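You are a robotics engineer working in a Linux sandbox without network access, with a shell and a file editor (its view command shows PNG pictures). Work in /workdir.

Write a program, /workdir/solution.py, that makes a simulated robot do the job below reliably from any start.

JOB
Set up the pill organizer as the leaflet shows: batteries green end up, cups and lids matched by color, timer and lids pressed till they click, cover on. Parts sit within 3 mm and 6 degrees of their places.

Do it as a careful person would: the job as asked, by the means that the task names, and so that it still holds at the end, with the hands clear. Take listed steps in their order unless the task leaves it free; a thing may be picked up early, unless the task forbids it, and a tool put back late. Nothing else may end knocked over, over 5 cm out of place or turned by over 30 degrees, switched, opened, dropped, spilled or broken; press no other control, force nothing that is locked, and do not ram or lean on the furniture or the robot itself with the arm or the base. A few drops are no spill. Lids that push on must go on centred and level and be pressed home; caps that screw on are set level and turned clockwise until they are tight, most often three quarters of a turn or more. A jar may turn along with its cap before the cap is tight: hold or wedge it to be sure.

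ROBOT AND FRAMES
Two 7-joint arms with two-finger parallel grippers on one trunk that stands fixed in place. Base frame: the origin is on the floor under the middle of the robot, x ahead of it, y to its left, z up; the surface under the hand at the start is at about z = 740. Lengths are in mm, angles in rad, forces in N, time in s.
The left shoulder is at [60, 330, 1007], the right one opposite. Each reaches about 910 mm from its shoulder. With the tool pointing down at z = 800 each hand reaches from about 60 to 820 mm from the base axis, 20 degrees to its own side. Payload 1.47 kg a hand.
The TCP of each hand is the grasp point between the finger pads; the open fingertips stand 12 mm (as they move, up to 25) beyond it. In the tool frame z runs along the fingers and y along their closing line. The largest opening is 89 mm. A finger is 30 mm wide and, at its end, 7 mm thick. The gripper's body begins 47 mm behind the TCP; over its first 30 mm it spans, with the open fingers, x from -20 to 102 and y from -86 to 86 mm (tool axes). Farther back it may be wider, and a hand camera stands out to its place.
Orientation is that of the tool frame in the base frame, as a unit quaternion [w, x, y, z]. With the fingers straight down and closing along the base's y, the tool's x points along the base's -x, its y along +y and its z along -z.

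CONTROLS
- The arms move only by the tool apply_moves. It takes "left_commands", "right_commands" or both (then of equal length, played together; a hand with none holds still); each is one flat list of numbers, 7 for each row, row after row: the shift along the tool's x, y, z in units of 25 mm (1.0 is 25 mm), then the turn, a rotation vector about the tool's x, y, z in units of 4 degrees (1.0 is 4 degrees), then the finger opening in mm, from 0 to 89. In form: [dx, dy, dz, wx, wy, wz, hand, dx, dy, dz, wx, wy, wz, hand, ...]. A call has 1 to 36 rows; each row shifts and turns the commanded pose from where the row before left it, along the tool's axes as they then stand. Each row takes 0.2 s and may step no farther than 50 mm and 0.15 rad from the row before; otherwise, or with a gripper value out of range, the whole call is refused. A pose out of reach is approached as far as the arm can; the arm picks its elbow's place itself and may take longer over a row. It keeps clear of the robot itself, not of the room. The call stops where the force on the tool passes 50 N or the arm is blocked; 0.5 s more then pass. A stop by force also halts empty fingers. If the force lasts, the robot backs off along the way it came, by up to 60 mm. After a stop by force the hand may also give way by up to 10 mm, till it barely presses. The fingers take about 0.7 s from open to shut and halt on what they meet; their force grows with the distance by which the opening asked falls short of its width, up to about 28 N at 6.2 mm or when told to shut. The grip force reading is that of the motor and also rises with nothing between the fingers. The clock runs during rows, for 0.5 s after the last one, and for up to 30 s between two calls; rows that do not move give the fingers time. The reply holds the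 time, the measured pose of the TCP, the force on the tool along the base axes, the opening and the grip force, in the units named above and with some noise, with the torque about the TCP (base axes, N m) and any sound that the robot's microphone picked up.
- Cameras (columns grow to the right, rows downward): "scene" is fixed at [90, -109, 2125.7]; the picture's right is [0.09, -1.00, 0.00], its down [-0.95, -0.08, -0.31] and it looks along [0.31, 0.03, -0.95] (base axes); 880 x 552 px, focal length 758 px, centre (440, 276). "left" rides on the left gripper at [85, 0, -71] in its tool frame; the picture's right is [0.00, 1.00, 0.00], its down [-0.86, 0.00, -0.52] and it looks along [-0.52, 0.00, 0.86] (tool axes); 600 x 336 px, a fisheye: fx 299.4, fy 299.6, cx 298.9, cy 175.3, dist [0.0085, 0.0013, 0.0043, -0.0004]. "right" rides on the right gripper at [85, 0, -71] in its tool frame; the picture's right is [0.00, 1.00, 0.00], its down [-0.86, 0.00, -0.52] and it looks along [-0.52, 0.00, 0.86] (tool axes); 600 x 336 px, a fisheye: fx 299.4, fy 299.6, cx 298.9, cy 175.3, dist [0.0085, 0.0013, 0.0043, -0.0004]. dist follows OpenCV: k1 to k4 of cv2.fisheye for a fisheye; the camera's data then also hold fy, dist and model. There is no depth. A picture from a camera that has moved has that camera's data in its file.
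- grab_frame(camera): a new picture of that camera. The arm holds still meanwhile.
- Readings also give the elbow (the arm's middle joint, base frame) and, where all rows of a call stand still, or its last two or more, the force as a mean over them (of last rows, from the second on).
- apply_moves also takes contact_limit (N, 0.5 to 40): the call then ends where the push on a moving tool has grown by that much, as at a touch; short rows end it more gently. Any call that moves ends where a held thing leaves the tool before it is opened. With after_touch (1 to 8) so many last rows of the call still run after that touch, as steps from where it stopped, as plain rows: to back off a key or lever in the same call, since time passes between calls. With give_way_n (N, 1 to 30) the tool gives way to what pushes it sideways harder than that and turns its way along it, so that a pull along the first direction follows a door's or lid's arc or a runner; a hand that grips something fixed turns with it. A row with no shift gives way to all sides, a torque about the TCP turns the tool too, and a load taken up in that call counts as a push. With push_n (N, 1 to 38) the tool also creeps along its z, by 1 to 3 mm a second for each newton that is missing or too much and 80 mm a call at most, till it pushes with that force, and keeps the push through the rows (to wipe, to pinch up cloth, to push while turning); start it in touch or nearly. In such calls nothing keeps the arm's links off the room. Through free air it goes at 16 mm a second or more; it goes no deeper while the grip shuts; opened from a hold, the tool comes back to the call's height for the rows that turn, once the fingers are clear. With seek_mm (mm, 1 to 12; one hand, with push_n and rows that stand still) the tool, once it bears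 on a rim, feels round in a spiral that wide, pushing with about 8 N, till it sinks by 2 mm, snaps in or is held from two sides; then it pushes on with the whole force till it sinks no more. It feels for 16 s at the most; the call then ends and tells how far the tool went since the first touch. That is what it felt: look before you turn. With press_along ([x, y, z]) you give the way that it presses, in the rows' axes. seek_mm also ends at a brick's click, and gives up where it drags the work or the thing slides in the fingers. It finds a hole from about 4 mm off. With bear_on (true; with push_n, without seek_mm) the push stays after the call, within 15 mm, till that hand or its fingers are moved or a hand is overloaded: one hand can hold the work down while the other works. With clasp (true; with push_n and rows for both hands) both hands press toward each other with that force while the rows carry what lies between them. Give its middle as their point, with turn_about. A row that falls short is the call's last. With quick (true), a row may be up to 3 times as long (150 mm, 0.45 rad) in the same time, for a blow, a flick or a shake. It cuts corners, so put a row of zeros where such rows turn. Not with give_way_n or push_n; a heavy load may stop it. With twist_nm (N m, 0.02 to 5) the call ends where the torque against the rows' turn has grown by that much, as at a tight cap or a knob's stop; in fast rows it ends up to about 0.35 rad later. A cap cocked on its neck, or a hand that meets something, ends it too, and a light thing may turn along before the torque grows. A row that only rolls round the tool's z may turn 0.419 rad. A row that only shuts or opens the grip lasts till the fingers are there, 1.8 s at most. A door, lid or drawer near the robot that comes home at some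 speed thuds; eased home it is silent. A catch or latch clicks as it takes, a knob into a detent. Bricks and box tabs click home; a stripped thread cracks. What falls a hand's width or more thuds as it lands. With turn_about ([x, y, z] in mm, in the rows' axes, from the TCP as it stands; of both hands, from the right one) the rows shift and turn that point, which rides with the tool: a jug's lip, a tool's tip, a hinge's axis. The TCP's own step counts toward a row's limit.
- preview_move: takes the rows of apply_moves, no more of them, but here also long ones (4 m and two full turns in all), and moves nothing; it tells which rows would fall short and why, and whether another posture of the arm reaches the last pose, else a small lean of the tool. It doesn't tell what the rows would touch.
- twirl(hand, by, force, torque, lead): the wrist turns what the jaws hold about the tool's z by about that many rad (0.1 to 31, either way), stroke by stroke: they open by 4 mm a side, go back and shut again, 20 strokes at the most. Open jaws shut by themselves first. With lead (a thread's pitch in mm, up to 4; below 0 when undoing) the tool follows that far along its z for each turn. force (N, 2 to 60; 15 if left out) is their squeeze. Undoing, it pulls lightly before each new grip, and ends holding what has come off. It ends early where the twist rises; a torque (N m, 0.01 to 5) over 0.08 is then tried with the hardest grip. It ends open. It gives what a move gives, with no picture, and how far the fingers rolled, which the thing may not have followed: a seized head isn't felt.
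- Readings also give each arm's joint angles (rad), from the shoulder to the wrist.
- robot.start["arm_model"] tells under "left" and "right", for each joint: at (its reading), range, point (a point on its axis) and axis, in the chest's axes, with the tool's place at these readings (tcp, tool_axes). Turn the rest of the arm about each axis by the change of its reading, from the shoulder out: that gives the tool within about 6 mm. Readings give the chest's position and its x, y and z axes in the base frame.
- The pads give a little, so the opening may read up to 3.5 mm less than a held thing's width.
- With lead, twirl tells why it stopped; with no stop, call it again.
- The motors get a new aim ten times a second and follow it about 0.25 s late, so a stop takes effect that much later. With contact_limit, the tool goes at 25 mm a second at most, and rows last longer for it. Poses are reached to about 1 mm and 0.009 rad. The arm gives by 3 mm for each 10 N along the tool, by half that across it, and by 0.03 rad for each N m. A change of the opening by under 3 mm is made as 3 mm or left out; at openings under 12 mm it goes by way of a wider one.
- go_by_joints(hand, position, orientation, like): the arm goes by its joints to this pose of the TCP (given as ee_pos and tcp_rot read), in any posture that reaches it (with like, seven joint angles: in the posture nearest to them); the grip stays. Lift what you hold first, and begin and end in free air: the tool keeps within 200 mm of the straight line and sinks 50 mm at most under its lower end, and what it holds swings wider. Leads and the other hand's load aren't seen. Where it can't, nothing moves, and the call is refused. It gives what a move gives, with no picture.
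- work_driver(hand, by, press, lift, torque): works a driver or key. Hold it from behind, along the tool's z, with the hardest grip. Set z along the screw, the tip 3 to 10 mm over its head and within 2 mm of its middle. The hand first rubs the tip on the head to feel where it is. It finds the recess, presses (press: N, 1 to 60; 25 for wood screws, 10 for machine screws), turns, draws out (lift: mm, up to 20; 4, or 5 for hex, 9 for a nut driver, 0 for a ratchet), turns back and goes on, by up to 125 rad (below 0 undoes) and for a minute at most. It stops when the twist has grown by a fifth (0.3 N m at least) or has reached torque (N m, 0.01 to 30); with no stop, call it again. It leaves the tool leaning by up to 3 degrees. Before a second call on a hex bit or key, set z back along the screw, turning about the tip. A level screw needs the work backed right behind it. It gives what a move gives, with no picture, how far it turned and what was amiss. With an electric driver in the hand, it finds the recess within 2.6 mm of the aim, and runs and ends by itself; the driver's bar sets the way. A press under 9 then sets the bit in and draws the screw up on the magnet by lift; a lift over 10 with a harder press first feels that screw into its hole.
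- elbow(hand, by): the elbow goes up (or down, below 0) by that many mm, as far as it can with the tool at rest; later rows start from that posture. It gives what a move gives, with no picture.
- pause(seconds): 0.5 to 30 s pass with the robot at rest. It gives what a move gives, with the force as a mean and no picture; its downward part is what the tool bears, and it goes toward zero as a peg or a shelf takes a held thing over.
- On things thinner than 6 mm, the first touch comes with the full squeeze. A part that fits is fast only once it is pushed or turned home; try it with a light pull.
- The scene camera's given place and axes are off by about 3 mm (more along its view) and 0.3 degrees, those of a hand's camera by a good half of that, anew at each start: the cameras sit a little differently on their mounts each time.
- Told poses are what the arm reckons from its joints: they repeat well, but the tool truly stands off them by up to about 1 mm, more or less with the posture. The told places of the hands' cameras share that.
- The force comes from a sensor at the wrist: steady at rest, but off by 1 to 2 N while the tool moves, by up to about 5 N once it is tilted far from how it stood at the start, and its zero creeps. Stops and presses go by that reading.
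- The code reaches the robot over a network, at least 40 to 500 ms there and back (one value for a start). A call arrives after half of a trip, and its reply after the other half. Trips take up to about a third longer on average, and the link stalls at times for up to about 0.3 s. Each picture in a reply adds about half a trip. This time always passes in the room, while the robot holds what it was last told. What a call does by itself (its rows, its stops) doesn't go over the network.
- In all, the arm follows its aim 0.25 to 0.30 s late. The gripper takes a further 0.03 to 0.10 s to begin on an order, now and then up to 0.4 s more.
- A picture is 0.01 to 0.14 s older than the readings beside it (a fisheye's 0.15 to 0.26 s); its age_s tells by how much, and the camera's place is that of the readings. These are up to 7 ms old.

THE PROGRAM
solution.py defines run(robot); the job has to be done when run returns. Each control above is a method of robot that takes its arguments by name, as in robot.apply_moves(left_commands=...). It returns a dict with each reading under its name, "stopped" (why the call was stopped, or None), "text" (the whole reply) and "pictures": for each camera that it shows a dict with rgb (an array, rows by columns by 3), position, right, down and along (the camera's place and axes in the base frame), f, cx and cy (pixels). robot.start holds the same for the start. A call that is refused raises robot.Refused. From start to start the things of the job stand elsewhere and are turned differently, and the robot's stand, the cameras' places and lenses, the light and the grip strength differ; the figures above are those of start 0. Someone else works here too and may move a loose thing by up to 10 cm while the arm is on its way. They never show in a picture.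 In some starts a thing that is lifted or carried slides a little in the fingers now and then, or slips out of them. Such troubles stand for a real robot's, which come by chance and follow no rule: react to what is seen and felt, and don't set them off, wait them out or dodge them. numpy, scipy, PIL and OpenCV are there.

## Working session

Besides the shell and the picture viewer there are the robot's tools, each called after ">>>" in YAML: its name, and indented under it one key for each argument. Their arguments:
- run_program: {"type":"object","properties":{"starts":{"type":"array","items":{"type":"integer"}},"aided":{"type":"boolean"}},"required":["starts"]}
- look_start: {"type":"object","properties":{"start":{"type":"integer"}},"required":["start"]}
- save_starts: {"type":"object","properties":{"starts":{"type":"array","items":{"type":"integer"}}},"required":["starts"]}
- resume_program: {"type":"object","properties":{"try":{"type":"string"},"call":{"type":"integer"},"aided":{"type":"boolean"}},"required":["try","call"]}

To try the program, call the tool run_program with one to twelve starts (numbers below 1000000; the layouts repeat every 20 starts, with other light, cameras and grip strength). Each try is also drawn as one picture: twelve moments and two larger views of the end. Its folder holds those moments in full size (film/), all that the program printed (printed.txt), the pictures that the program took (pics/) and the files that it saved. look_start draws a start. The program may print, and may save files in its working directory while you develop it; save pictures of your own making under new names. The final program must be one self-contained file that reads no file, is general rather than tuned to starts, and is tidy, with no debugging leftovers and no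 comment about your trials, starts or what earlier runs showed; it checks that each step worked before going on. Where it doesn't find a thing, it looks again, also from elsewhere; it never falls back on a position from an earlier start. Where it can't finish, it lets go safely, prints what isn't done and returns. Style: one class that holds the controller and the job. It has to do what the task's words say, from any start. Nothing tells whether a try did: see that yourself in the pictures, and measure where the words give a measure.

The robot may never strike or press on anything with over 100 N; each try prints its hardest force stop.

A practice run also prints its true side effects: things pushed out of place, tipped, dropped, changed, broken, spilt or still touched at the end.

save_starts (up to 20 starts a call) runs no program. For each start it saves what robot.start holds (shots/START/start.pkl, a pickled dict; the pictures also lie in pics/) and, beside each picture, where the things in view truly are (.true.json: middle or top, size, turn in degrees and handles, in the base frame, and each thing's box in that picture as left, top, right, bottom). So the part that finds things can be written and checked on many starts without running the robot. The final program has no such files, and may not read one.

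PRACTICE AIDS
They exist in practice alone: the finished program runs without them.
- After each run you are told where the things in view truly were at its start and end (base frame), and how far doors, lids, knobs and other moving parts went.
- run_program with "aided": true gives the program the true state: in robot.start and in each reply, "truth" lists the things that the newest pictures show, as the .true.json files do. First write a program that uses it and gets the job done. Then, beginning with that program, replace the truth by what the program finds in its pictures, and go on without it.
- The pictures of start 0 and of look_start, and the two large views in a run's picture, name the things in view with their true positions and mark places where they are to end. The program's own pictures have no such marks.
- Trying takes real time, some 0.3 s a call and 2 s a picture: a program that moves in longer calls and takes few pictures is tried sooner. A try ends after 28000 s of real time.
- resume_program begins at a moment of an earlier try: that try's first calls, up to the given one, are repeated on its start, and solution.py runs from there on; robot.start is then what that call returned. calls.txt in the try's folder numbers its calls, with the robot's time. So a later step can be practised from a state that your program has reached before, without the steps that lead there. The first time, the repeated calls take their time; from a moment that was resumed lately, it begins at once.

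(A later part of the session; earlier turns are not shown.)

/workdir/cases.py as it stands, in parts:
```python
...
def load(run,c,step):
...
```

```bash
cd /workdir && sed -n 325,402p runs/024_start36/calls.txt | awk '{printf "%s %s %s | ", $1,$2,$4} END{print ""}'; ls runs/024_start36/pics | grep png | tail -32 | tr '\n' ' '; cat fp.py; sed -n 1,330p src/e_job.py
```

```text
325 632.7 apply_moves | 326 633.7 apply_moves | 327 635.3 apply_moves | 328 635.4 grab_frame | 329 640.2 apply_moves | 330 640.3 grab_frame | 331 642.0 apply_moves | 332 644.8 apply_moves | 333 644.9 grab_frame | 334 646.2 apply_moves | 335 647.8 apply_moves | 336 647.9 grab_frame | 337 652.7 apply_moves | 338 652.8 grab_frame | 339 655.0 apply_moves | 340 659.6 apply_moves | 341 662.7 apply_moves | 342 662.8 grab_frame | 343 664.5 apply_moves | 344 666.2 apply_moves | 345 667.8 apply_moves | 346 669.6 apply_moves | 347 671.2 apply_moves | 348 673.0 apply_moves | 349 674.6 apply_moves | 350 676.3 apply_moves | 351 678.1 apply_moves | 352 679.6 apply_moves | 353 681.4 apply_moves | 354 683.3 apply_moves | 355 685.7 apply_moves | 356 685.8 grab_frame | 357 688.0 apply_moves | 358 692.6 apply_moves | 359 695.8 apply_moves | 360 695.9 grab_frame | 361 697.6 apply_moves | 362 699.4 apply_moves | 363 701.0 apply_moves | 364 702.8 apply_moves | 365 704.5 apply_moves | 366 706.3 apply_moves | 367 707.9 apply_moves | 368 709.8 apply_moves | 369 711.4 apply_moves | 370 713.0 apply_moves | 371 714.6 apply_moves | 372 716.5 apply_moves | 373 718.9 apply_moves | 374 719.0 grab_frame | 375 721.2 apply_moves | 376 725.9 apply_moves | 377 728.9 apply_moves | 378 729.0 grab_frame | 379 730.6 apply_moves | 380 732.3 apply_moves | 381 733.9 apply_moves | 382 735.4 apply_moves | 383 737.0 apply_moves | 384 738.9 apply_moves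 | 385 740.5 apply_moves | 386 742.2 apply_moves | 387 743.8 apply_moves | 388 745.4 apply_moves | 389 747.0 apply_moves | 390 748.9 apply_moves | 391 750.1 apply_moves | 392 754.6 apply_moves | 393 757.1 apply_moves | 394 758.1 apply_moves | 395 759.8 apply_moves | 396 761.0 apply_moves | 397 764.6 apply_moves | 398 765.8 elbow | 399 769.2 apply_moves | 400 770.8 apply_moves | 401 770.9 grab_frame | 402 773.6 apply_moves | 
339_right.png 342_right.png 345_right.png 347_right.png 354_right.png 356_right.png 359_right.png 362_right.png 364_right.png 371_right.png 373_right.png 376_right.png 379_right.png 381_right.png 385_right.png 400_right.png 404_right.png 419_right.png 423_right.png 447_left.png 449_left.png 451_left.png 453_left.png 460_right.png 462_right.png 464_right.png 466_right.png 469_right.png 472_right.png 475_right.png 478_right.png 484_right.png # views from the pictures of a run without harness
from dv import *
from PIL import Image
import re
S0=pickle.load(open('shots/0/start.pkl','rb')); MOUNT={h:mount_of(S0,h) for h in HANDS}
def files(run): return [f for f in sorted(glob.glob(f'runs/{run}/pics/*.png')) if not f.split('/')[-1].startswith('000')]
def view(f,w=3.0):
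    d=json.load(open(f[:-4]+'.json')); d['rgb']=np.array(Image.open(f).convert('RGB')); h=re.search('left|right',f.split('/')[-1])[0]; m=MOUNT[h]
    tcp=np.array(d['position'])-camera_axes(d)@m.R.T@m.p
    v=make_view(d,tcp,w,m,np.zeros(6)); v.rgb=d['rgb']; v.hand=h; return v
def mark(im,v,pts,col,sc):
    for u in project(v,np.array(pts,float)): cv2.circle(im,(int(u[0]*sc),int(u[1]*sc)),2,col,-1)

# ---------------------------------------------------------------------------------- the job

STEPS = ([("battery", 0), ("battery", 1), ("timer", 0)] + [("cup", day) for day in range(len(DAYS))]
         + [("lid", day) for day in range(len(DAYS))] + [("cover", 0)])
OVERVIEWS = {"left": ((400, 230, 1000, 0, 0.1), (500, 30, 1000, 0, 0.5), (540, 300, 1000, 0, 0.5),
                      (630, 170, 1000, 0, 0.7)),
             "right": ((400, -330, 1000, 0, 0.1), (500, -200, 1000, 0, 0.5), (540, -430, 1000, 0, 0.5),
                       (630, -310, 1000, 0, 0.7))}
HOMES = {"left": np.array([420.0, 230, 1000, 0, 0]), "right": np.array([420.0, -330, 1000, 0, 0])}
PARKS = {"left": np.array([360.0, 500, 980, 0.4, 0]), "right": np.array([340.0, -420, 980, 0, 0])}
SHUT, NARROW = 0.0, 3.0
ATTEMPTS = 12
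SEATED_WITHIN = 3.3


def other_than(hand):
    return HANDS[hand == "left"]


def name_of(kind, index):
    return f"{DAYS[index][0]} {kind}" if kind in BY_DAY else kind


def is_in_seat(views, part, base, step):
    """Whether the views show a part about as well in a step's seat as in the pose that it was found in."""
    if part.R[2, 2] < 0.9 or np.linalg.norm(part.p - part_in_seat(base, step).p) > 6:
        return False
    base = fit(views, base, (2, 2, 1, 0, 0, 0.02), [part], (5, 3))
    seat = part_in_seat(base, step)
    there = fit(views, seat, (0.5, 0.5, 0.5), [base], (3, 2.5))
    return there.score > part.score - 0.15 and np.linalg.norm(there.p - seat.p) < 2.5


class OrganizerJob:
    """Drives the two arms and assembles the organizer. A step that goes wrong raises RuntimeError."""

    def __init__(self, robot):
        self.robot, self.state = robot, robot.start
        self.aims, self.openings, self.mounts, self.corrections, self.shoulders = {}, {}, {}, {}, {}
        self.poses = dict(HOMES)
        for hand in HANDS:
            chest = np.array(self.state["chest axes"], float)
            self.shoulders[hand] = self.state["chest position"] + self.state["arm_model"][hand]["point"][0] @ chest
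            self.openings[hand], self.corrections[hand] = NARROW, np.zeros(6)
            self.sync(hand)
            (place, axes), picture = self.aims[hand], self.state["pictures"][hand]
            self.mounts[hand] = SimpleNamespace(p=(picture["position"] - place) @ axes, R=axes.T @ camera_axes(picture))
        self.held, self.clicked = dict.fromkeys(HANDS), False
        self.base, self.seated, self.loose = None, [], []
        self.barriers, self.clutter = [], np.zeros((0, 5))
        self.random = np.random.default_rng(0)

    # ------------------------------------------------------------------ controller

    def read(self, hand, name):
        return self.state[f"{hand}_{name}"]

    def bearing(self, hand, places):
        offset = places[..., :2] - self.shoulders[hand][:2]
        return np.arctan2(offset[..., 1], offset[..., 0])

    def sync(self, hand):
        """Takes the measured pose as the one that the next rows start from."""
        w, x, y, z = self.read(hand, "tcp_rot")
        place, axes = np.array(self.read(hand, "ee_pos"), float), Rotation.from_quat([x, y, z, w]).as_matrix()
        yaw = np.unwrap([self.poses[hand][3], np.arctan2(axes[0, 1], -axes[1, 1])])[1]
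        self.aims[hand] = place, axes
        self.poses[hand] = np.array([*place, yaw, np.arctan2(axes[2, 0], -axes[2, 2])])

    def send(self, hand, steps, **options):
        """Plays rows (shift in mm, turn in rad) and tells whether they were stopped."""
        rows = [[*step[:3] / 25, *step[3:] / np.radians(4), self.openings[hand]] for step in np.array(steps, float)]
        self.state = self.robot.apply_moves(**{f"{hand}_commands": np.ravel(rows).tolist()}, **options)
        self.clicked |= any("heard" in line and ("snap" in line or "click" in line)
                            for line in self.state["text"].splitlines())
        if not self.state["stopped"]:
            return False
        self.sync(hand)
        if self.held[hand] is not None and "left the tool" in self.state["stopped"]:
            self.lose_load(hand)
        return True

    def lose_load(self, hand):
        """Keeps the hands off the place where a part has fallen, till it is found."""
        kind, self.held[hand] = KINDS[self.held[hand].kind], None
        top = min(self.poses[hand][2] - 12, TABLE + 75 + kind.height)
        self.clutter = np.vstack([self.clutter, [*self.poses[hand][:2], 120 + kind.radius, 0, top]])
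        raise RuntimeError("it slipped out of the fingers")

    def follow(self, hand, poses, **options):
        """Moves through poses and tells whether something stopped the hand."""
        for chunk in np.array_split(poses, -(-len(poses) // 36)):
            steps = []
            for pose in chunk:
                (place, axes), next_axes = self.aims[hand], axes_of(pose)
                steps.append([*(pose[:3] - place) @ axes, *Rotation.from_matrix(axes.T @ next_axes).as_rotvec()])
                self.aims[hand], self.poses[hand] = (pose[:3], next_axes), pose
            if self.send(hand, steps, **options):
                return True
        return False

    def move(self, hand, *goals, step=30.0):
        """Moves through free air and lets the hand come to rest at the last of these poses."""
        for _ in range(2):
            batches = [[]]
            for start, end in zip([self.poses[hand], *goals], goals):
                leg = list(between(start, end, step))
                batches += [batches.pop() + leg] if len(batches[-1]) + len(leg) <= 34 or not batches[-1] else [leg]
            batches[-1] += [goals[-1]] * 2
            if any(self.follow(hand, batch) for batch in batches):
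                raise RuntimeError(f"the {hand} hand was stopped: {self.state['stopped']}")
            self.sync(hand)
            if np.linalg.norm((self.poses[hand] - goals[-1]) * [1, 1, 1, 80, 80]) < 4:
                return
            goals = goals[-1:]
        raise RuntimeError(f"the {hand} hand fell short of its aim")

    def lower(self, hand, goal, step, force=4.0, beyond=0.0):
        """Goes straight down to a pose, or so far beyond it, till it touches; tells how far above the pose it ended."""
        height = self.poses[hand][2] - goal[2]
        heights = np.linspace(height, -beyond, max(int(np.ceil((height + beyond) / step)), 1) + 1)[1:]
        self.follow(hand, [shifted(goal, UP * z) for z in heights], contact_limit=force)
        return self.read(hand, "ee_pos")[2] - goal[2]

    def wiggle_down(self, hand):
        self.send(hand, np.zeros((2, 6)), push_n=10, seek_mm=2, press_along=(-UP @ self.aims[hand][1]).tolist())
        self.sync(hand)

    def set_fingers(self, hand, opening):
        self.openings[hand] = min(opening, 89.0)
        self.send(hand, np.zeros((1, 6)))

    def look(self, hand):
        picture = self.robot.grab_frame(camera=hand)["pictures"][hand]
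        return make_view(picture, self.read(hand, "ee_pos"), self.read(hand, "gripper_width"), self.mounts[hand],
                         self.corrections[hand])

    def straighten_arm(self, hand):
        """From its home pose, puts the arm in the posture with its elbow up."""
        home = HOMES[hand]
        x, y, z, w = Rotation.from_matrix(axes_of(home)).as_quat().tolist()
        turn = float(np.sign(self.robot.start["arm_model"][hand]["axis"][0][2]) * self.bearing(hand, home))
        self.state = self.robot.go_by_joints(hand=hand, position=home[:3].tolist(), orientation=[w, x, y, z],
                                             like=[turn, -0.2, 0.0, 2.1, 0.0, 1.2, turn])
        self.poses[hand] = home
        self.sync(hand)

    def raise_elbow(self, hand):
        """Swings the elbow back to the top, from where the shoulder does not wind up."""
        _, pitch, roll = self.read(hand, "joint angles")[:3]
        if abs(np.sin(pitch) * np.sin(roll)) > 0.15:
            self.state = self.robot.elbow(hand=hand, by=200)
            self.sync(hand)

    # ------------------------------------------------------------------ planning

    def strain(self, hand, poses):
        """How awkward poses are for an arm: infinite where they are out of its reach or near the parked hand."""
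        fingers = axes_of(poses)[..., 2]
        wrist = poses[..., :3] - WRIST_BEHIND * fingers - self.shoulders[hand]
        along = (wrist * fingers).sum(-1)
        stretch = np.hypot(along, np.linalg.norm(wrist - along[..., None] * fingers, axis=-1) - WRIST_ASIDE)
        twist = np.abs(poses[..., 3] - self.bearing(hand, poses))
        cost = ((np.maximum(stretch - 600, 0) / 15) ** 2 + (np.maximum(220 - wrist[..., 0], 0) / 60) ** 2
                + (twist / 1.7) ** 4 + 0.2 * twist)
        room = np.min([np.linalg.norm((poses[..., :3] - back * fingers - PARKS[other_than(hand)][:3])[..., :2], axis=-1)
                       for back in (0, WRIST_BEHIND)], 0)
        return np.where((stretch > 640) | (twist > 2.55) | (room < 200), np.inf, cost)

    def columns(self, *without):
        """The things on the table, but for some loose parts and seated steps."""
        base = make_base(self.base.p, self.base.R, [step for step in self.seated if step not in without])
        loose = [part for part in self.loose if not any(part is other for other in without)]
        return np.vstack([self.clutter] + [columns_of(body) for body in [base, *loose]])

    def outer_points(self, hand):
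        points = hand_points(max(self.openings[hand], self.read(hand, "gripper_width")))
        return points if self.held[hand] is None else np.vstack([points, load_points(self.held[hand])])

    def travel(self, hand, goal):
        """Goes up, across and down to a pose, by the lowest and straightest way that is clear.

        A load is kept low and, as far as it can be, off the base, so that a fall does little harm.
        """
        start, points, columns = self.poses[hand], self.outer_points(hand), self.columns()
        routes = [[]] + [[shifted((start + goal) / 2, [-pull, 0, 0])] for pull in (70, 140)]
        lowest, caution = CRUISE, 0.0
        if self.held[hand] is not None:
            routes.append(round_about(start, goal, self.base.p, PLATE_RADIUS + 35))
            lowest = TABLE + 36 - (load_points(self.held[hand]) @ axes_of(goal)[2]).min()
            caution = 0.02 * (self.held[hand].kind != "cover")
        best = (np.inf, None)
        for lift, route in itertools.product((0, 10, 20, 30, 45, 60, 80, 120), routes):
            level = max(min(start[2], CRUISE), min(goal[2], CRUISE), lowest) + lift
            corners = [shifted(pose, UP * max(level - pose[2], 0)) for pose in (start, *route, goal)]
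            path = np.vstack([corners[0]] + [between(a, b, 8) for a, b in zip(corners, corners[1:])])
            lengths = np.linalg.norm(np.diff(path[:, :2], axis=0), axis=1)
            over_base = np.linalg.norm((path[1:, :3] - self.base.p)[:, :2], axis=1) < PLATE_RADIUS + 15
            cost = lift / 60 + lengths.sum() / 120 + caution * lengths[over_base].sum()
            if cost < best[0] and np.isfinite(self.strain(hand, path[len(path) // 5:])).all():
                cost += crowding(clearance(path, points, columns, self.barriers).min(), 12)
                best = min(best, (cost, corners), key=lambda option: option[0])
        if best[1] is None:
            raise RuntimeError(f"the {hand} hand has no clear way")
        self.move(hand, *best[1], goal)

    def stance(self, hand, held, middle, tilt, opening, columns):
        """The cost and the pose of the best way for a hand to hold a part at a place with this tilt."""
        poses = holding_at(held, middle, self.bearing(hand, middle) + YAWS, tilt)
        cost = np.maximum(self.strain(hand, poses), self.strain(hand, shifted(poses, UP * (CRUISE - poses[0, 2]))))
        within = np.isfinite(cost)
        if within.any():
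            cost[within] += crowding(clearance(poses[within], hand_points(opening), columns, self.barriers))
        return cost.min(), poses[cost.argmin()]

    def free_fall(self, step):
        """How far a part slides into its seat by itself: the first battery is in the fingers' way for the second."""
        return 15.0 if step[0] == "battery" and self.seated else 0.0

    def seat_of(self, step, base):
        return base.p + base.R @ seat_offset(*step) + UP * self.free_fall(step)

    def seat_stance(self, hand, held, step, tilt):
        beneath = [("battery", 0), ("battery", 1)] if step[0] == "timer" else [("cup", step[1])] * (step[0] == "lid")
        return self.stance(hand, held, self.seat_of(step, self.base), tilt, held.width + 7, self.columns(*beneath))

    def plan_grasp(self, part, step):
        """The hand and the pose to take an upright part with, such that it can also set it in its place."""
        best, columns = (np.inf, None, None), self.columns(part)
        for tilt, hand in itertools.product(sorted(TILTS, key=abs), HANDS):
            held, cost = grip_on(part, tilt), (tilt / 0.35) ** 2 + 0.3 * ((hand == "left") != (part.p[1] > self.base.p[1]))
            if cost < best[0]:
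                at_pick, pose = self.stance(hand, held, part.p, tilt, held.width + 16, columns)
                cost += at_pick
            if cost < best[0]:
                cost += self.seat_stance(hand, held, step, tilt)[0]
            if cost < best[0]:
                best = (cost, hand, pose)
        return best[1:]

    def plan_rescue(self, part):
        """The hand, pose, opening and grip to take a part that lies anyhow, so that it can be stood up; or nothing."""
        columns, barriers, options = self.columns(part), list(self.barriers), []
        if part.kind == "cover":
            barriers.append([(part.R[:, 2], part.p + 23 * part.R[:, 2])])
        for yaw in np.arctan2(part.R[1, 2], part.R[0, 2]) + np.radians(np.arange(0, 360, 10)):
            whim = self.random.uniform(0, 1.5)
            options += [(cost + whim + ways_down(held)[0].min(), pose, opening, held)
                        for cost, pose, opening, held in any_grips_on(part, yaw)]
        best = (np.inf,)
        for (cost, pose, opening, held), hand in itertools.product(sorted(options, key=lambda option: option[0]), HANDS):
            pose = np.array([*pose[:3], np.unwrap([self.bearing(hand, pose), pose[3]])[1], pose[4]])
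            cost += max(self.strain(hand, pose), self.strain(hand, shifted(pose, UP * 100)))
            if cost < best[0]:
                points = np.vstack([hand_points(opening), *finger_boxes(held.width)[:2]])
                cost += 2 * crowding(clearance(pose[None], points, columns, barriers)[0], 5)
            if cost < best[0]:
                best = (cost, hand, pose, opening, held)
        return best[1:]

    def plan_put_down(self, hand):
        """The pose in which to let go of the held part, as upright as can be and on a spot that is easy to get at."""
        held, columns = self.held[hand], self.columns()
        spots = level_grid(np.arange(360, 720, 20.0), np.arange(-500, 500, 20.0), TABLE).reshape(-1, 3)
        room = np.min([beside_columns(spots, columns).min(1)] + [outside(faces, spots) for faces in self.barriers], 0)
        room -= KINDS[held.kind].radius
        costs = ((np.maximum(70 - room, 0) / 20) ** 2 + np.linalg.norm(spots - self.poses[hand][:3], axis=1) / 150
                 + np.maximum(spots[:, 0] - 520, 0) / 40 + self.random.uniform(0, 1, len(spots)))
        best, order = (np.inf, None), np.argsort(costs)
        for awkward, height, tilt in sorted(zip(*ways_down(held), ALL_TILTS)):
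            for number in order[room[order] > 4]:
                if awkward + costs[number] < best[0]:
                    middle = spots[number] + UP * (height + axes_of(np.array([0, 0, 0, 0, tilt]))[2] @ held.p)
                    cost, pose = self.stance(hand, held, middle, tilt, held.width + 14, columns)
                    best = min(best, (awkward + costs[number] + cost, pose), key=lambda option: option[0])
        if best[1] is None:
            raise RuntimeError("there is no room to put it down")
        return best[1]

    # ------------------------------------------------------------------ looking round

    def park(self, hand):
        if np.linalg.norm(self.poses[hand][:3] - PARKS[hand][:3]) > 10:
            self.travel(hand, PARKS[hand])
            self.raise_elbow(hand)

    def call_on(self, hand):
        """Sends the other hand out of the way, and straightens this arm if its elbow or wrist has wandered."""
        self.park(other_than(hand))
        joints = self.read(hand, "joint angles")
        if abs(joints[2]) > 0.9 or abs(joints[4]) > 1.7:
            self.travel(hand, HOMES[hand])
            self.straighten_arm(hand)
        self.raise_elbow(hand)

    def overview(self, hand, attempt):
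        """Pictures of a hand's side of the table; each attempt takes them from other places."""
        aside = min(attempt, 1) * np.array([45 * np.cos(2.4 * attempt) - 25, 25 * np.sin(2.4 * attempt), 0])
        aside[1] += 0 if self.base is None else np.clip(self.base.p[1] + 65, -70, 70)
        self.openings[hand] = NARROW
        views = []
        for pose in OVERVIEWS[hand]:
            self.move(hand, shifted(np.array(pose, float), aside))
            views.append(self.look(hand))
        self.move(hand, PARKS[hand])
        self.raise_elbow(hand)
        return views

    def calibrate(self, hand):
        """Finds how the camera truly sits on the hand from pictures of the base at three yaws."""
        bearing = self.bearing(hand, self.base.p)
        distance = min(np.linalg.norm((self.base.p - self.shoulders[hand])[:2]) - 20, 640)
        place = self.shoulders[hand][:2] + distance * np.array([np.cos(bearing), np.sin(bearing)])
        views = []
        for yaw, tilt, z in ((-1.6, 0, CRUISE), (0, 0.5, CRUISE + 60), (1.6, 0, CRUISE)):
            self.travel(hand, np.array([*place, z, bearing + yaw, tilt]))
            views.append(self.look(hand))
        base = fit(views, self.base, (5, 5, 0, 0, 0, 0.05, 2, 2, 2, 0.008, 0.008, 0.008), reaches=(10, 6, 3, 2.5))
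        self.park(hand)
        if base.score > 0.6:
            self.corrections[hand] = base.correction
        return views

    def prepare(self):
        """Sorts the arms, finds the base, the leaflet and the wall, calibrates, and finds the parts."""
        for hand in HANDS:
            self.move(hand, np.array([*HOMES[hand][:3], *self.poses[hand][3:]]))
            self.straighten_arm(hand)
        for attempt in range(ATTEMPTS):
```

```bash
cd /workdir && sed -n 330,440p src/e_job.py; sed -n 528,760p src/e_job.py
```

```text
        for attempt in range(ATTEMPTS):
            views = {hand: self.overview(hand, attempt) for hand in HANDS[::-1]}
            both = views["left"] + views["right"]
            base = find_base(both, self.seated)
            if support(both, base, within=3)[0] > 0.5:
                break
        else:
            raise RuntimeError("the base is not to be seen")
        self.base, self.barriers = base, [find_leaflet(both, base), find_wall(both, base)]
        self.clutter = np.array([[*base.p[:2], 900.0, 0.0, TABLE + KINDS["cover"].height]])
        for hand in HANDS[::-1]:
            views[hand] += self.calibrate(hand)
        views = [remounted(view, self.corrections[hand]) for hand in HANDS for view in views[hand]]
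        self.take_stock(views)
        for attempt in (1, 2):
            if len(self.loose) < len(STEPS):
                views += self.survey(attempt)
                self.barriers = [find_leaflet(views, self.base), find_wall(views, self.base)]
                self.take_stock(views)

    def survey(self, attempt):
        views = []
        for hand in HANDS:
            self.call_on(hand)
            self.travel(hand, HOMES[hand])
            views += self.overview(hand, attempt)
        return views

    def take_stock(self, views):
        """Notes where the base, the parts that are still needed and other things stand."""
        base = find_base(views, self.seated)
        if base.score < 0.3:
            raise RuntimeError("the base is not to be seen")
        parts = find_parts(views, self.barriers, base)
        self.base, self.loose = base, []
        for kind in KINDS:
            alike = [part for part in parts if part.kind == kind]
            needed = [step[1] for step in STEPS if step[0] == kind and step not in self.seated]
            self.loose += match_days(views, alike, needed) if kind in BY_DAY else alike[:len(needed)]
        self.clutter = find_clutter(views, [base, *self.loose])

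    def look_round(self, place):
        """Close pictures of a place from four sides."""
        hand = min(HANDS, key=lambda hand: np.linalg.norm(place - self.shoulders[hand]))
        self.call_on(hand)
        self.openings[hand] = NARROW
        yaws = self.bearing(hand, place) + YAWS[::2, None] + self.random.uniform(-0.15, 0.15)
        poses = np.vstack([holding_at(SimpleNamespace(p=np.array([x, 0, z])), place, yaws, TILTS[::2]).reshape(-1, 5)
                           for x, z in ((20, 110), (0, 160))])
        poses[:, 2] = np.maximum(poses[:, 2], CRUISE - 30)
        cost = self.strain(hand, poses) + crowding(clearance(poses, hand_points(NARROW), self.columns(), self.barriers), 20)
        cost[len(poses) // 2:] += 3
        sights = unit(poses[:, :3] + axes_of(poses) @ self.mounts[hand].p - place)
        chosen = [np.argmax(40 * sights[:, 2] - cost)]
        while len(chosen) < 4:
            chosen.append(np.argmax(15 * np.linalg.norm(sights[:, None] - sights[chosen], axis=2).min(1) - cost))
        views = []
        for pose in sorted(poses[chosen], key=lambda pose: pose[3]):
            self.travel(hand, pose)
            views.append(self.look(hand))
        return views

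    def hunt(self, model, views, likely):
        """Finds a part wherever and however it lies, first from afar and then in close views, which it gives too."""
        others = [part for part in self.loose if not any(part is guess for guess in likely)]
        known = [self.base, *others]
        for rough in likely + find_strays(views, model, known, self.barriers, self.random)[:2]:
            self.loose, place = [rough, *others], rough.p + rough.R @ mark_of(rough)[1] * (rough.kind == "cover")
            close = self.look_round(place)
            for part in find_strays(close, model, known, self.barriers, self.random, place):
                if merit(part) > 0.45:
                    part = settled(part)
                    self.loose, self.clutter = [part, *others], find_clutter(views, [part, *known])
                    return part, close
        raise RuntimeError("it is not to be seen")

    # ------------------------------------------------------------------ picking and placing

    def pick(self, hand, part, pose):
        """Takes an upright part off the table, looking again from just above it and from round it."""
        held, freedom = grip_on(part, pose[4]), (5, 5, 0, 0, 0, 0.2 * (part.kind == "timer"))
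        self.call_on(hand)
        self.openings[hand] = held.width + 16
        self.travel(hand, shifted(pose, UP * HOVER))
        views = [self.look(hand)]
        seen = fit(views, part, freedom, [self.base], (12, 6, 3))
        if seen.score < 0.4 or apart(seen, part) > 7:
            raise RuntimeError("it is not where it was")
        pose = holding_at(held, seen.p, *pose[3:])
        self.move(hand, shifted(pose, UP * (HOVER - 10)))
        if self.lower(hand, pose, 4.5) > 2.5:
            raise RuntimeError("the fingers met something on their way down")
        views.append(self.look(hand))
        closer = fit(views[1:], seen, freedom, [self.base], (12, 6, 3))
        if closer.score > 0.5 and apart(closer, seen) > 4:
            raise RuntimeError("it is not between the fingers")
        seen, tool = fit(views, seen, (2, 2, 0.5, *freedom[3:]), [self.base], (5, 3, 2.5)), views[1].tool
        self.grasp(hand, part, changed(held, p=(seen.p - tool.p) @ tool.R * [1, 0, 1], R=tool.R.T @ seen.R))
        self.move(hand, shifted(pose, UP * 15), step=6)
        self.gauge(hand, self.look(hand), (1, 1, 0))

    def grasp(self, hand, part, held):
        opening = self.openings[hand]
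        self.set_fingers(hand, SHUT)
        if abs(self.read(hand, "gripper_width") + 1 - held.width) > 4.5:
            self.set_fingers(hand, opening)
            raise RuntimeError("the fingers did not close on it")
        self.held[hand], self.loose = held, [other for other in self.loose if other is not part]

    def gauge(self, hand, view, freedom=(0.25, 0.5, 1.2)):
        """Measures how the part lies in the fingers, where it may have slid up or down, and gives it as it stands."""

    def note_done(self, step):
        self.seated.append(step)
        self.base, self.clicked = make_base(self.base.p, self.base.R, self.seated), False

    def fit_part(self, step):
        part = next((part for part in self.loose if suits(part, step)), None)
        if part is None:
            raise RuntimeError("it is not to be seen")
        hand, pose = self.plan_grasp(part, step) if stands(part) else (None, None)
        if hand is not None:
            self.pick(hand, part, pose)
            return self.place(hand, step)
        for nearby in sorted(self.loose, key=lambda other: apart(other, part)):
            plan = apart(nearby, part) < 90 and self.plan_rescue(nearby)
            if plan:
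                self.rescue(nearby, *plan)
                raise RuntimeError(f"the {name_of(nearby.kind, nearby.day)} had to be put on a free spot first")
        raise RuntimeError("no hand can get at it")

    # ------------------------------------------------------------------ when something has gone wrong

    def rescue(self, part, hand, pose, opening, held):
        """Takes a part as it lies and puts it down on a free spot, upright if one grip allows that."""
        self.call_on(hand)
        self.openings[hand] = opening
        self.travel(hand, shifted(pose, UP * (HOVER + 10)))
        if self.lower(hand, pose, 3.0) > 4:
            raise RuntimeError("the fingers met something on their way down")
        self.grasp(hand, part, held)
        self.move(hand, shifted(self.poses[hand], UP * 25), step=6)
        self.put_down(hand)

    def put_down(self, hand):
        pose = self.plan_put_down(hand)
        self.travel(hand, shifted(pose, UP * 20))
        self.lower(hand, pose, 2.0, beyond=10)
        self.let_go(hand, 14)

    def press_in_seat(self, part):
        """Presses a part home with the shut fingertips, keeping off the timer's dot."""
        top, options = part.p + part.R @ [-2.5 * (part.kind == "timer"), 0, part.pieces[0, 5]], []
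        yaws = np.arctan2(part.R[1, 0], part.R[0, 0]) + np.arange(0.5, 2, 1 if part.kind == "timer" else 0.1) * np.pi
        columns = self.columns(part)
        for hand, yaw, tilt in itertools.product(HANDS, yaws, TILTS[4::2]):
            yaw = np.unwrap([self.bearing(hand, top), yaw])[1]
            pose = holding_at(SimpleNamespace(p=tips_at(SHUT, tilt)), top, yaw, tilt)
            gap = clearance(pose[None], hand_points(SHUT), columns, self.barriers)[0]
            options.append((self.strain(hand, pose) + crowding(gap) + (tilt / 0.2) ** 2, hand, pose))
        _, hand, pose = min(options, key=lambda option: option[0])
        self.call_on(hand)
        self.openings[hand] = SHUT
        self.travel(hand, shifted(pose, UP * 15))
        self.lower(hand, pose, 2.0, beyond=8)
        self.press(hand, 32)
        self.move(hand, shifted(self.poses[hand], UP * HOVER))

    def clear_hands(self):
        """Puts down what a hand still holds and raises both hands."""
        for hand in HANDS:
            self.sync(hand)
            if self.held[hand] is not None:
                self.put_down(hand)
            self.move(hand, shifted(self.poses[hand], UP * max(CRUISE - self.poses[hand][2], 0)))

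    def recover(self, step, attempt):
        """Looks over the table again and finds the step's part, which may have fallen, even into its seat.

        It gets a close look unless it clearly stands upright, which a cup or lid never shows from afar.
        Other parts that do not show this time are taken to be where they were.
        """
        self.clear_hands()
        views, model = self.survey(attempt), make_part(*step, np.zeros(3))
        before = [part for part in self.loose if not suits(part, step)]
        self.take_stock(views)
        self.loose += [old for old in before if not any(suits(part, (old.kind, old.day)) for part in self.loose)]
        seats = [other for other in STEPS if other not in self.seated and suits(model, other)]
        likely = [part for part in self.loose if suits(part, step)][len(seats) - 1:]
        if likely and likely[0].score > 0.7 and step[0] not in BY_DAY and attempt % 2 == 0:
            return
        part, close = self.hunt(model, views, likely)
        for seat in seats:
            if is_in_seat(close, part, self.base, seat):
                if part.kind in CLICKING and not self.clicked:
                    self.press_in_seat(part)
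                if part.kind not in CLICKING or self.clicked:
                    self.loose = self.loose[1:]
                    self.note_done(seat)

    # ------------------------------------------------------------------ the whole job

    def assemble(self):
        """Does the steps in their order; gives up at one that goes wrong again and again."""
        for step in STEPS:
            for attempt in range(ATTEMPTS):
                try:
                    if attempt:
                        self.recover(step, attempt - 1)
                    if step not in self.seated:
                        self.fit_part(step)
                    break
                except (RuntimeError, self.robot.Refused) as trouble:
                    print(f"{name_of(*step)}: {trouble}")
            else:
                return

    def run(self):
        try:
            self.prepare()
            self.assemble()
            self.clear_hands()
            for hand in HANDS:
                self.park(hand)
        except (RuntimeError, self.robot.Refused) as trouble:
            print(f"Stopped: {trouble}")
        for hand in HANDS:
            if self.held[hand] is not None:
                self.held[hand] = None
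                self.lower(hand, self.poses[hand], 4.5, beyond=self.poses[hand][2] - TABLE)
                self.set_fingers(hand, self.read(hand, "gripper_width") + 14)
                self.follow(hand, between(self.poses[hand], shifted(self.poses[hand], UP * HOVER)))
        undone = [name_of(*step) for step in STEPS if step not in self.seated]
        print(f"Not done: {', '.join(undone)}" if undone else "The organizer is set up.")


def run(robot):
    OrganizerJob(robot).run()
```

```bash
cd /workdir && python3 - <<'E'
from PIL import Image, ImageDraw
import json
fs=['376','379','381','385','400','404','469','472','475','478','484']
W=Image.new('RGB',(1800,336*4))
for i,f in enumerate(fs):
    im=Image.open(f'runs/024_start36/pics/{f}_right.png').convert('RGB'); d=ImageDraw.Draw(im); d.text((5,5),f,fill=(255,255,0))
    W.paste(im,(600*(i%3),336*(i//3)))
    j=json.load(open(f'runs/024_start36/pics/{f}_right.json')); print(f,j['position'],j['along'])
W.save('v/c36.png')
E
cat rec.py | head -40; cat harness.py; cat build.sh
```

```text
376 [887.7, -507.9, 948.3] [0.2297, -0.0476, -0.9721]
379 [888.4, -508.5, 963.5] [0.2289, -0.0473, -0.9723]
381 [646.4, -163.9, 1029.5] [0.2292, 0.063, -0.9714]
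385 [647.8, -165.3, 962.5] [0.2212, 0.0659, -0.973]
400 [648.0, -163.6, 1029.0] [0.2218, 0.0632, -0.9731]
404 [647.1, -165.3, 962.6] [0.2315, 0.0665, -0.9706]
469 [545.3, -365.3, 963.8] [-0.5165, 0.0367, -0.8555]
472 [544.3, -367.5, 908.7] [-0.5165, 0.0414, -0.8553]
475 [544.6, -367.5, 923.6] [-0.5164, 0.0417, -0.8553]
478 [727.9, -140.8, 994.8] [-0.4935, -0.1398, -0.8585]
484 [727.8, -141.6, 977.1] [-0.501, -0.1411, -0.8538]
from dv import *
import re
def records(run):
    out=[]
    with open(f'runs/{run}/record.pkl','rb') as f:
        while True:
            try: out.append(pickle.load(f))
            except EOFError: return out
class Rec:
    def __init__(s,run,corr=None):
        s.r=records(run); s.start=s.r[0][2]; s.mount={h:mount_of(s.start,h) for h in HANDS}
        s.log=open(f'runs/{run}/log.txt').read(); s.corr=corr or {h:np.zeros(6) for h in HANDS}
        if corr is None:
            for h,a,b in re.findall(r'calibrate \((\w+)\).*?correction \[(.*?)\] \[(.*?)\]',s.log,re.S):
                s.corr[h]=np.r_[np.array(a.split(),float),np.radians(np.array(b.split(),float))]
        s.pics=[i for i,x in enumerate(s.r) if x[0]=='grab_frame']
    def view(s,i):
        h=s.r[i][1]['camera']; st=[x[2] for x in s.r[:i] if x[0]!='grab_frame'][-1]; pic=s.r[i][2]['pictures'][h]
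        v=make_view(pic,st[h+'_ee_pos'],st[h+'_gripper_width'],s.mount[h],s.corr[h]); v.rgb=pic['rgb']; v.hand=h; v.call=i; return v
    def recal(s):
        """corrections for the new make_view"""
        num=lambda t:np.array(re.findall(r'-?\d+\.?\d*',t),float)
        for h,blk in re.findall(r'> calibrate \((\w+)\)(.*?)correction',s.log,re.S):
            s.corr[h]=np.zeros(6); vs=[s.view(int(c)) for c in re.findall(r'#(\d+)\s+pic',blk)]
            p=num(re.search(r'fit base\[(.*?)\]',blk)[1])
            b=max((fit(vs,make_base(p,turned(UP*np.radians(y)),[]),(5,5,0,0,0,0.05,2,2,2,.008,.008,.008),reaches=(10,6,3,2.5)) for y in (173,179)),key=lambda b:b.score)
            s.corr[h]=b.correction; s.base=b
        return s


# ======================= development harness (not part of the final program)
import pickle as _pk, time as _tm, functools as _ft, traceback as _tb
np.set_printoptions(suppress=True, linewidth=200, precision=2)
_LOG = None; _DEPTH = [0]; _NP = [0]; _T = [0.0]; _NC = [0]
def log(*a):
    if _LOG is not None: print('%6.1f #%d' % (_T[0], _NC[0]), ' ' * _DEPTH[0], *a, file=_LOG, flush=True)
class _Rec:
    def __init__(s, r): s._r = r; s.start = r.start; s.Refused = r.Refused; s.f = open('record.pkl', 'wb'); _pk.dump(('start', {}, dict(r.start)), s.f)
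    def __getattr__(s, name):
        def call(**k):
            try: out = getattr(s._r, name)(**k)
            except s.Refused as e:
                log('REFUSED', name, e); raise
            _NC[0] += 1
            _pk.dump((name, k, dict(out)), s.f); s.f.flush()
            if name == 'grab_frame':
                _NP[0] += 1; log('pic', _NP[0], k['camera'])
            else:
                _T[0] = out['time_s']
                h = k.get('hand') or ('left' if 'left_commands' in k else 'right')
                extra = [l for l in out['text'].split('\n') if l and not l.startswith(('left_', 'right_', 'chest', 'time', 'left joints allow', 'right joints allow'))]
                log('.', name[:5], h[0], len(k.get(h + '_commands', [])) // 7, {a: b for a, b in k.items() if a in ('contact_limit', 'push_n', 'seek_mm')} or '', out[h + '_ee_pos'], 'w', out[h + '_gripper_width'], 'F', out[h + '_ft_force'], 'j', np.round(out[h + '_joint angles'], 1), [e[:70] for e in extra] or '')
            return out
        return call
def _short(x):
    if isinstance(x, SimpleNamespace) and hasattr(x, 'kind'):
        lean = np.degrees(np.arccos(np.clip(x.R[2, 2], -1, 1)))
        return '%s%s%s l%.1f' % (x.kind, getattr(x, 'day', '') if getattr(x, 'day', None) is not None else '', x.p, lean) + (' s%.2f/%d' % (x.score, x.count) if hasattr(x, 'score') else '')
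    if isinstance(x, SimpleNamespace): return 'view'
    if isinstance(x, np.ndarray): return str(x) if x.size < 8 else 'arr%s' % (x.shape,)
    if isinstance(x, (list, tuple)): return '(' + ', '.join(_short(y) for y in x[:6]) + ')'
    if isinstance(x, (float, np.floating)): return '%.2f' % x
    return str(x)
def _wrap(name):
    f = getattr(OrganizerJob, name)
    @_ft.wraps(f)
    def g(self, *a, **k):
        log('>', name, _short(a)); _DEPTH[0] += 1
        try: out = f(self, *a, **k)
        except Exception as e:
            _DEPTH[0] -= 1; log('! ', name, repr(e)); raise
        _DEPTH[0] -= 1
        if out is not None and name not in ('calibrate',): log('<', name, _short(out))
        if name == 'calibrate': log('correction', self.corrections[a[0]][:3], np.degrees(self.corrections[a[0]][3:]))
        if name == 'gauge': log('held', _short(self.held[a[0]]))
        if name == 'take_stock':
            log('base', _short(self.base), 'clutter', len(self.clutter))
            for p in self.loose: log('  ', _short(p))
        return out
    setattr(OrganizerJob, name, g)
for _n in 'prepare survey take_stock calibrate plan_grasp pick gauge sight place seat lower feel let_go inspect clear_hands fit_part straighten_arm recover hunt look_round plan_rescue plan_put_down rescue put_down press_in_seat press'.split() + globals().get('MORE', []):
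    if hasattr(OrganizerJob, _n): _wrap(_n)
_fit = fit
def fit(views, body, freedom, *a, **k):
    out = _fit(views, body, freedom, *a, **k)
    if len(views) <= 3 and not _QUIET[0]: log('fit', _short(out), 'd', out.p - body.p)
    return out
_QUIET = [False]
_find_parts = find_parts
def find_parts(*a, **k):
    _QUIET[0] = True
    try: return _find_parts(*a, **k)
    finally: _QUIET[0] = False
_find_strays = find_strays
def find_strays(*a, **k):
    _QUIET[0] = True
    try: out = _find_strays(*a, **k)
    finally: _QUIET[0] = False
    for o in out[:2]: log('pose', '[%d]' % len(a[0]), _short(o), 'axis', o.R[:, 2], 'top %.2f' % (shows_top(a[0], o, a[2]) if o.kind in ('cup', 'lid', 'timer') else 0))
    return out
_is_in_seat = is_in_seat
def is_in_seat(*a):
    out = _is_in_seat(*a); log('in_seat', out); return out
def run(robot):
    global _LOG
    _LOG = open('log.txt', 'w'); t = _tm.time()
    try: globals().get('DEV', lambda r: OrganizerJob(r).run())(_Rec(robot))
    except Exception:
        log(_tb.format_exc()); print(_tb.format_exc()[-600:])
    print('sim %.0f s real %.0f s pics %d' % (_T[0], _tm.time() - t, _NP[0]))

def restore(robot, name):
    st = _pk.load(open('/workdir/snaps/%s.pkl' % name, 'rb')); live = robot.start
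    robot.start = st.pop('start'); job = OrganizerJob(robot); vars(job).update(st)
    if 'left_ee_pos' in live: job.state = live
    for hand in HANDS: job.sync(hand)
    _NC[0] = int(name.split('_')[-1])
    return job

def bare(robot, run):
    live = robot.start; robot.start = _pk.load(open('/workdir/runs/%s/record.pkl' % run, 'rb'))[2]
    job = OrganizerJob(robot); job.state = live
    for hand in HANDS: job.sync(hand)
    return job
#!/bin/bash
# build.sh [final | extra.py]
cd /workdir && cat src/[a-z]_*.py > sol.py
if [ "$1" == final ]; then cp sol.py solution.py; else cat sol.py harness.py $1 > solution.py; fi
python3 -c "import solution"
```

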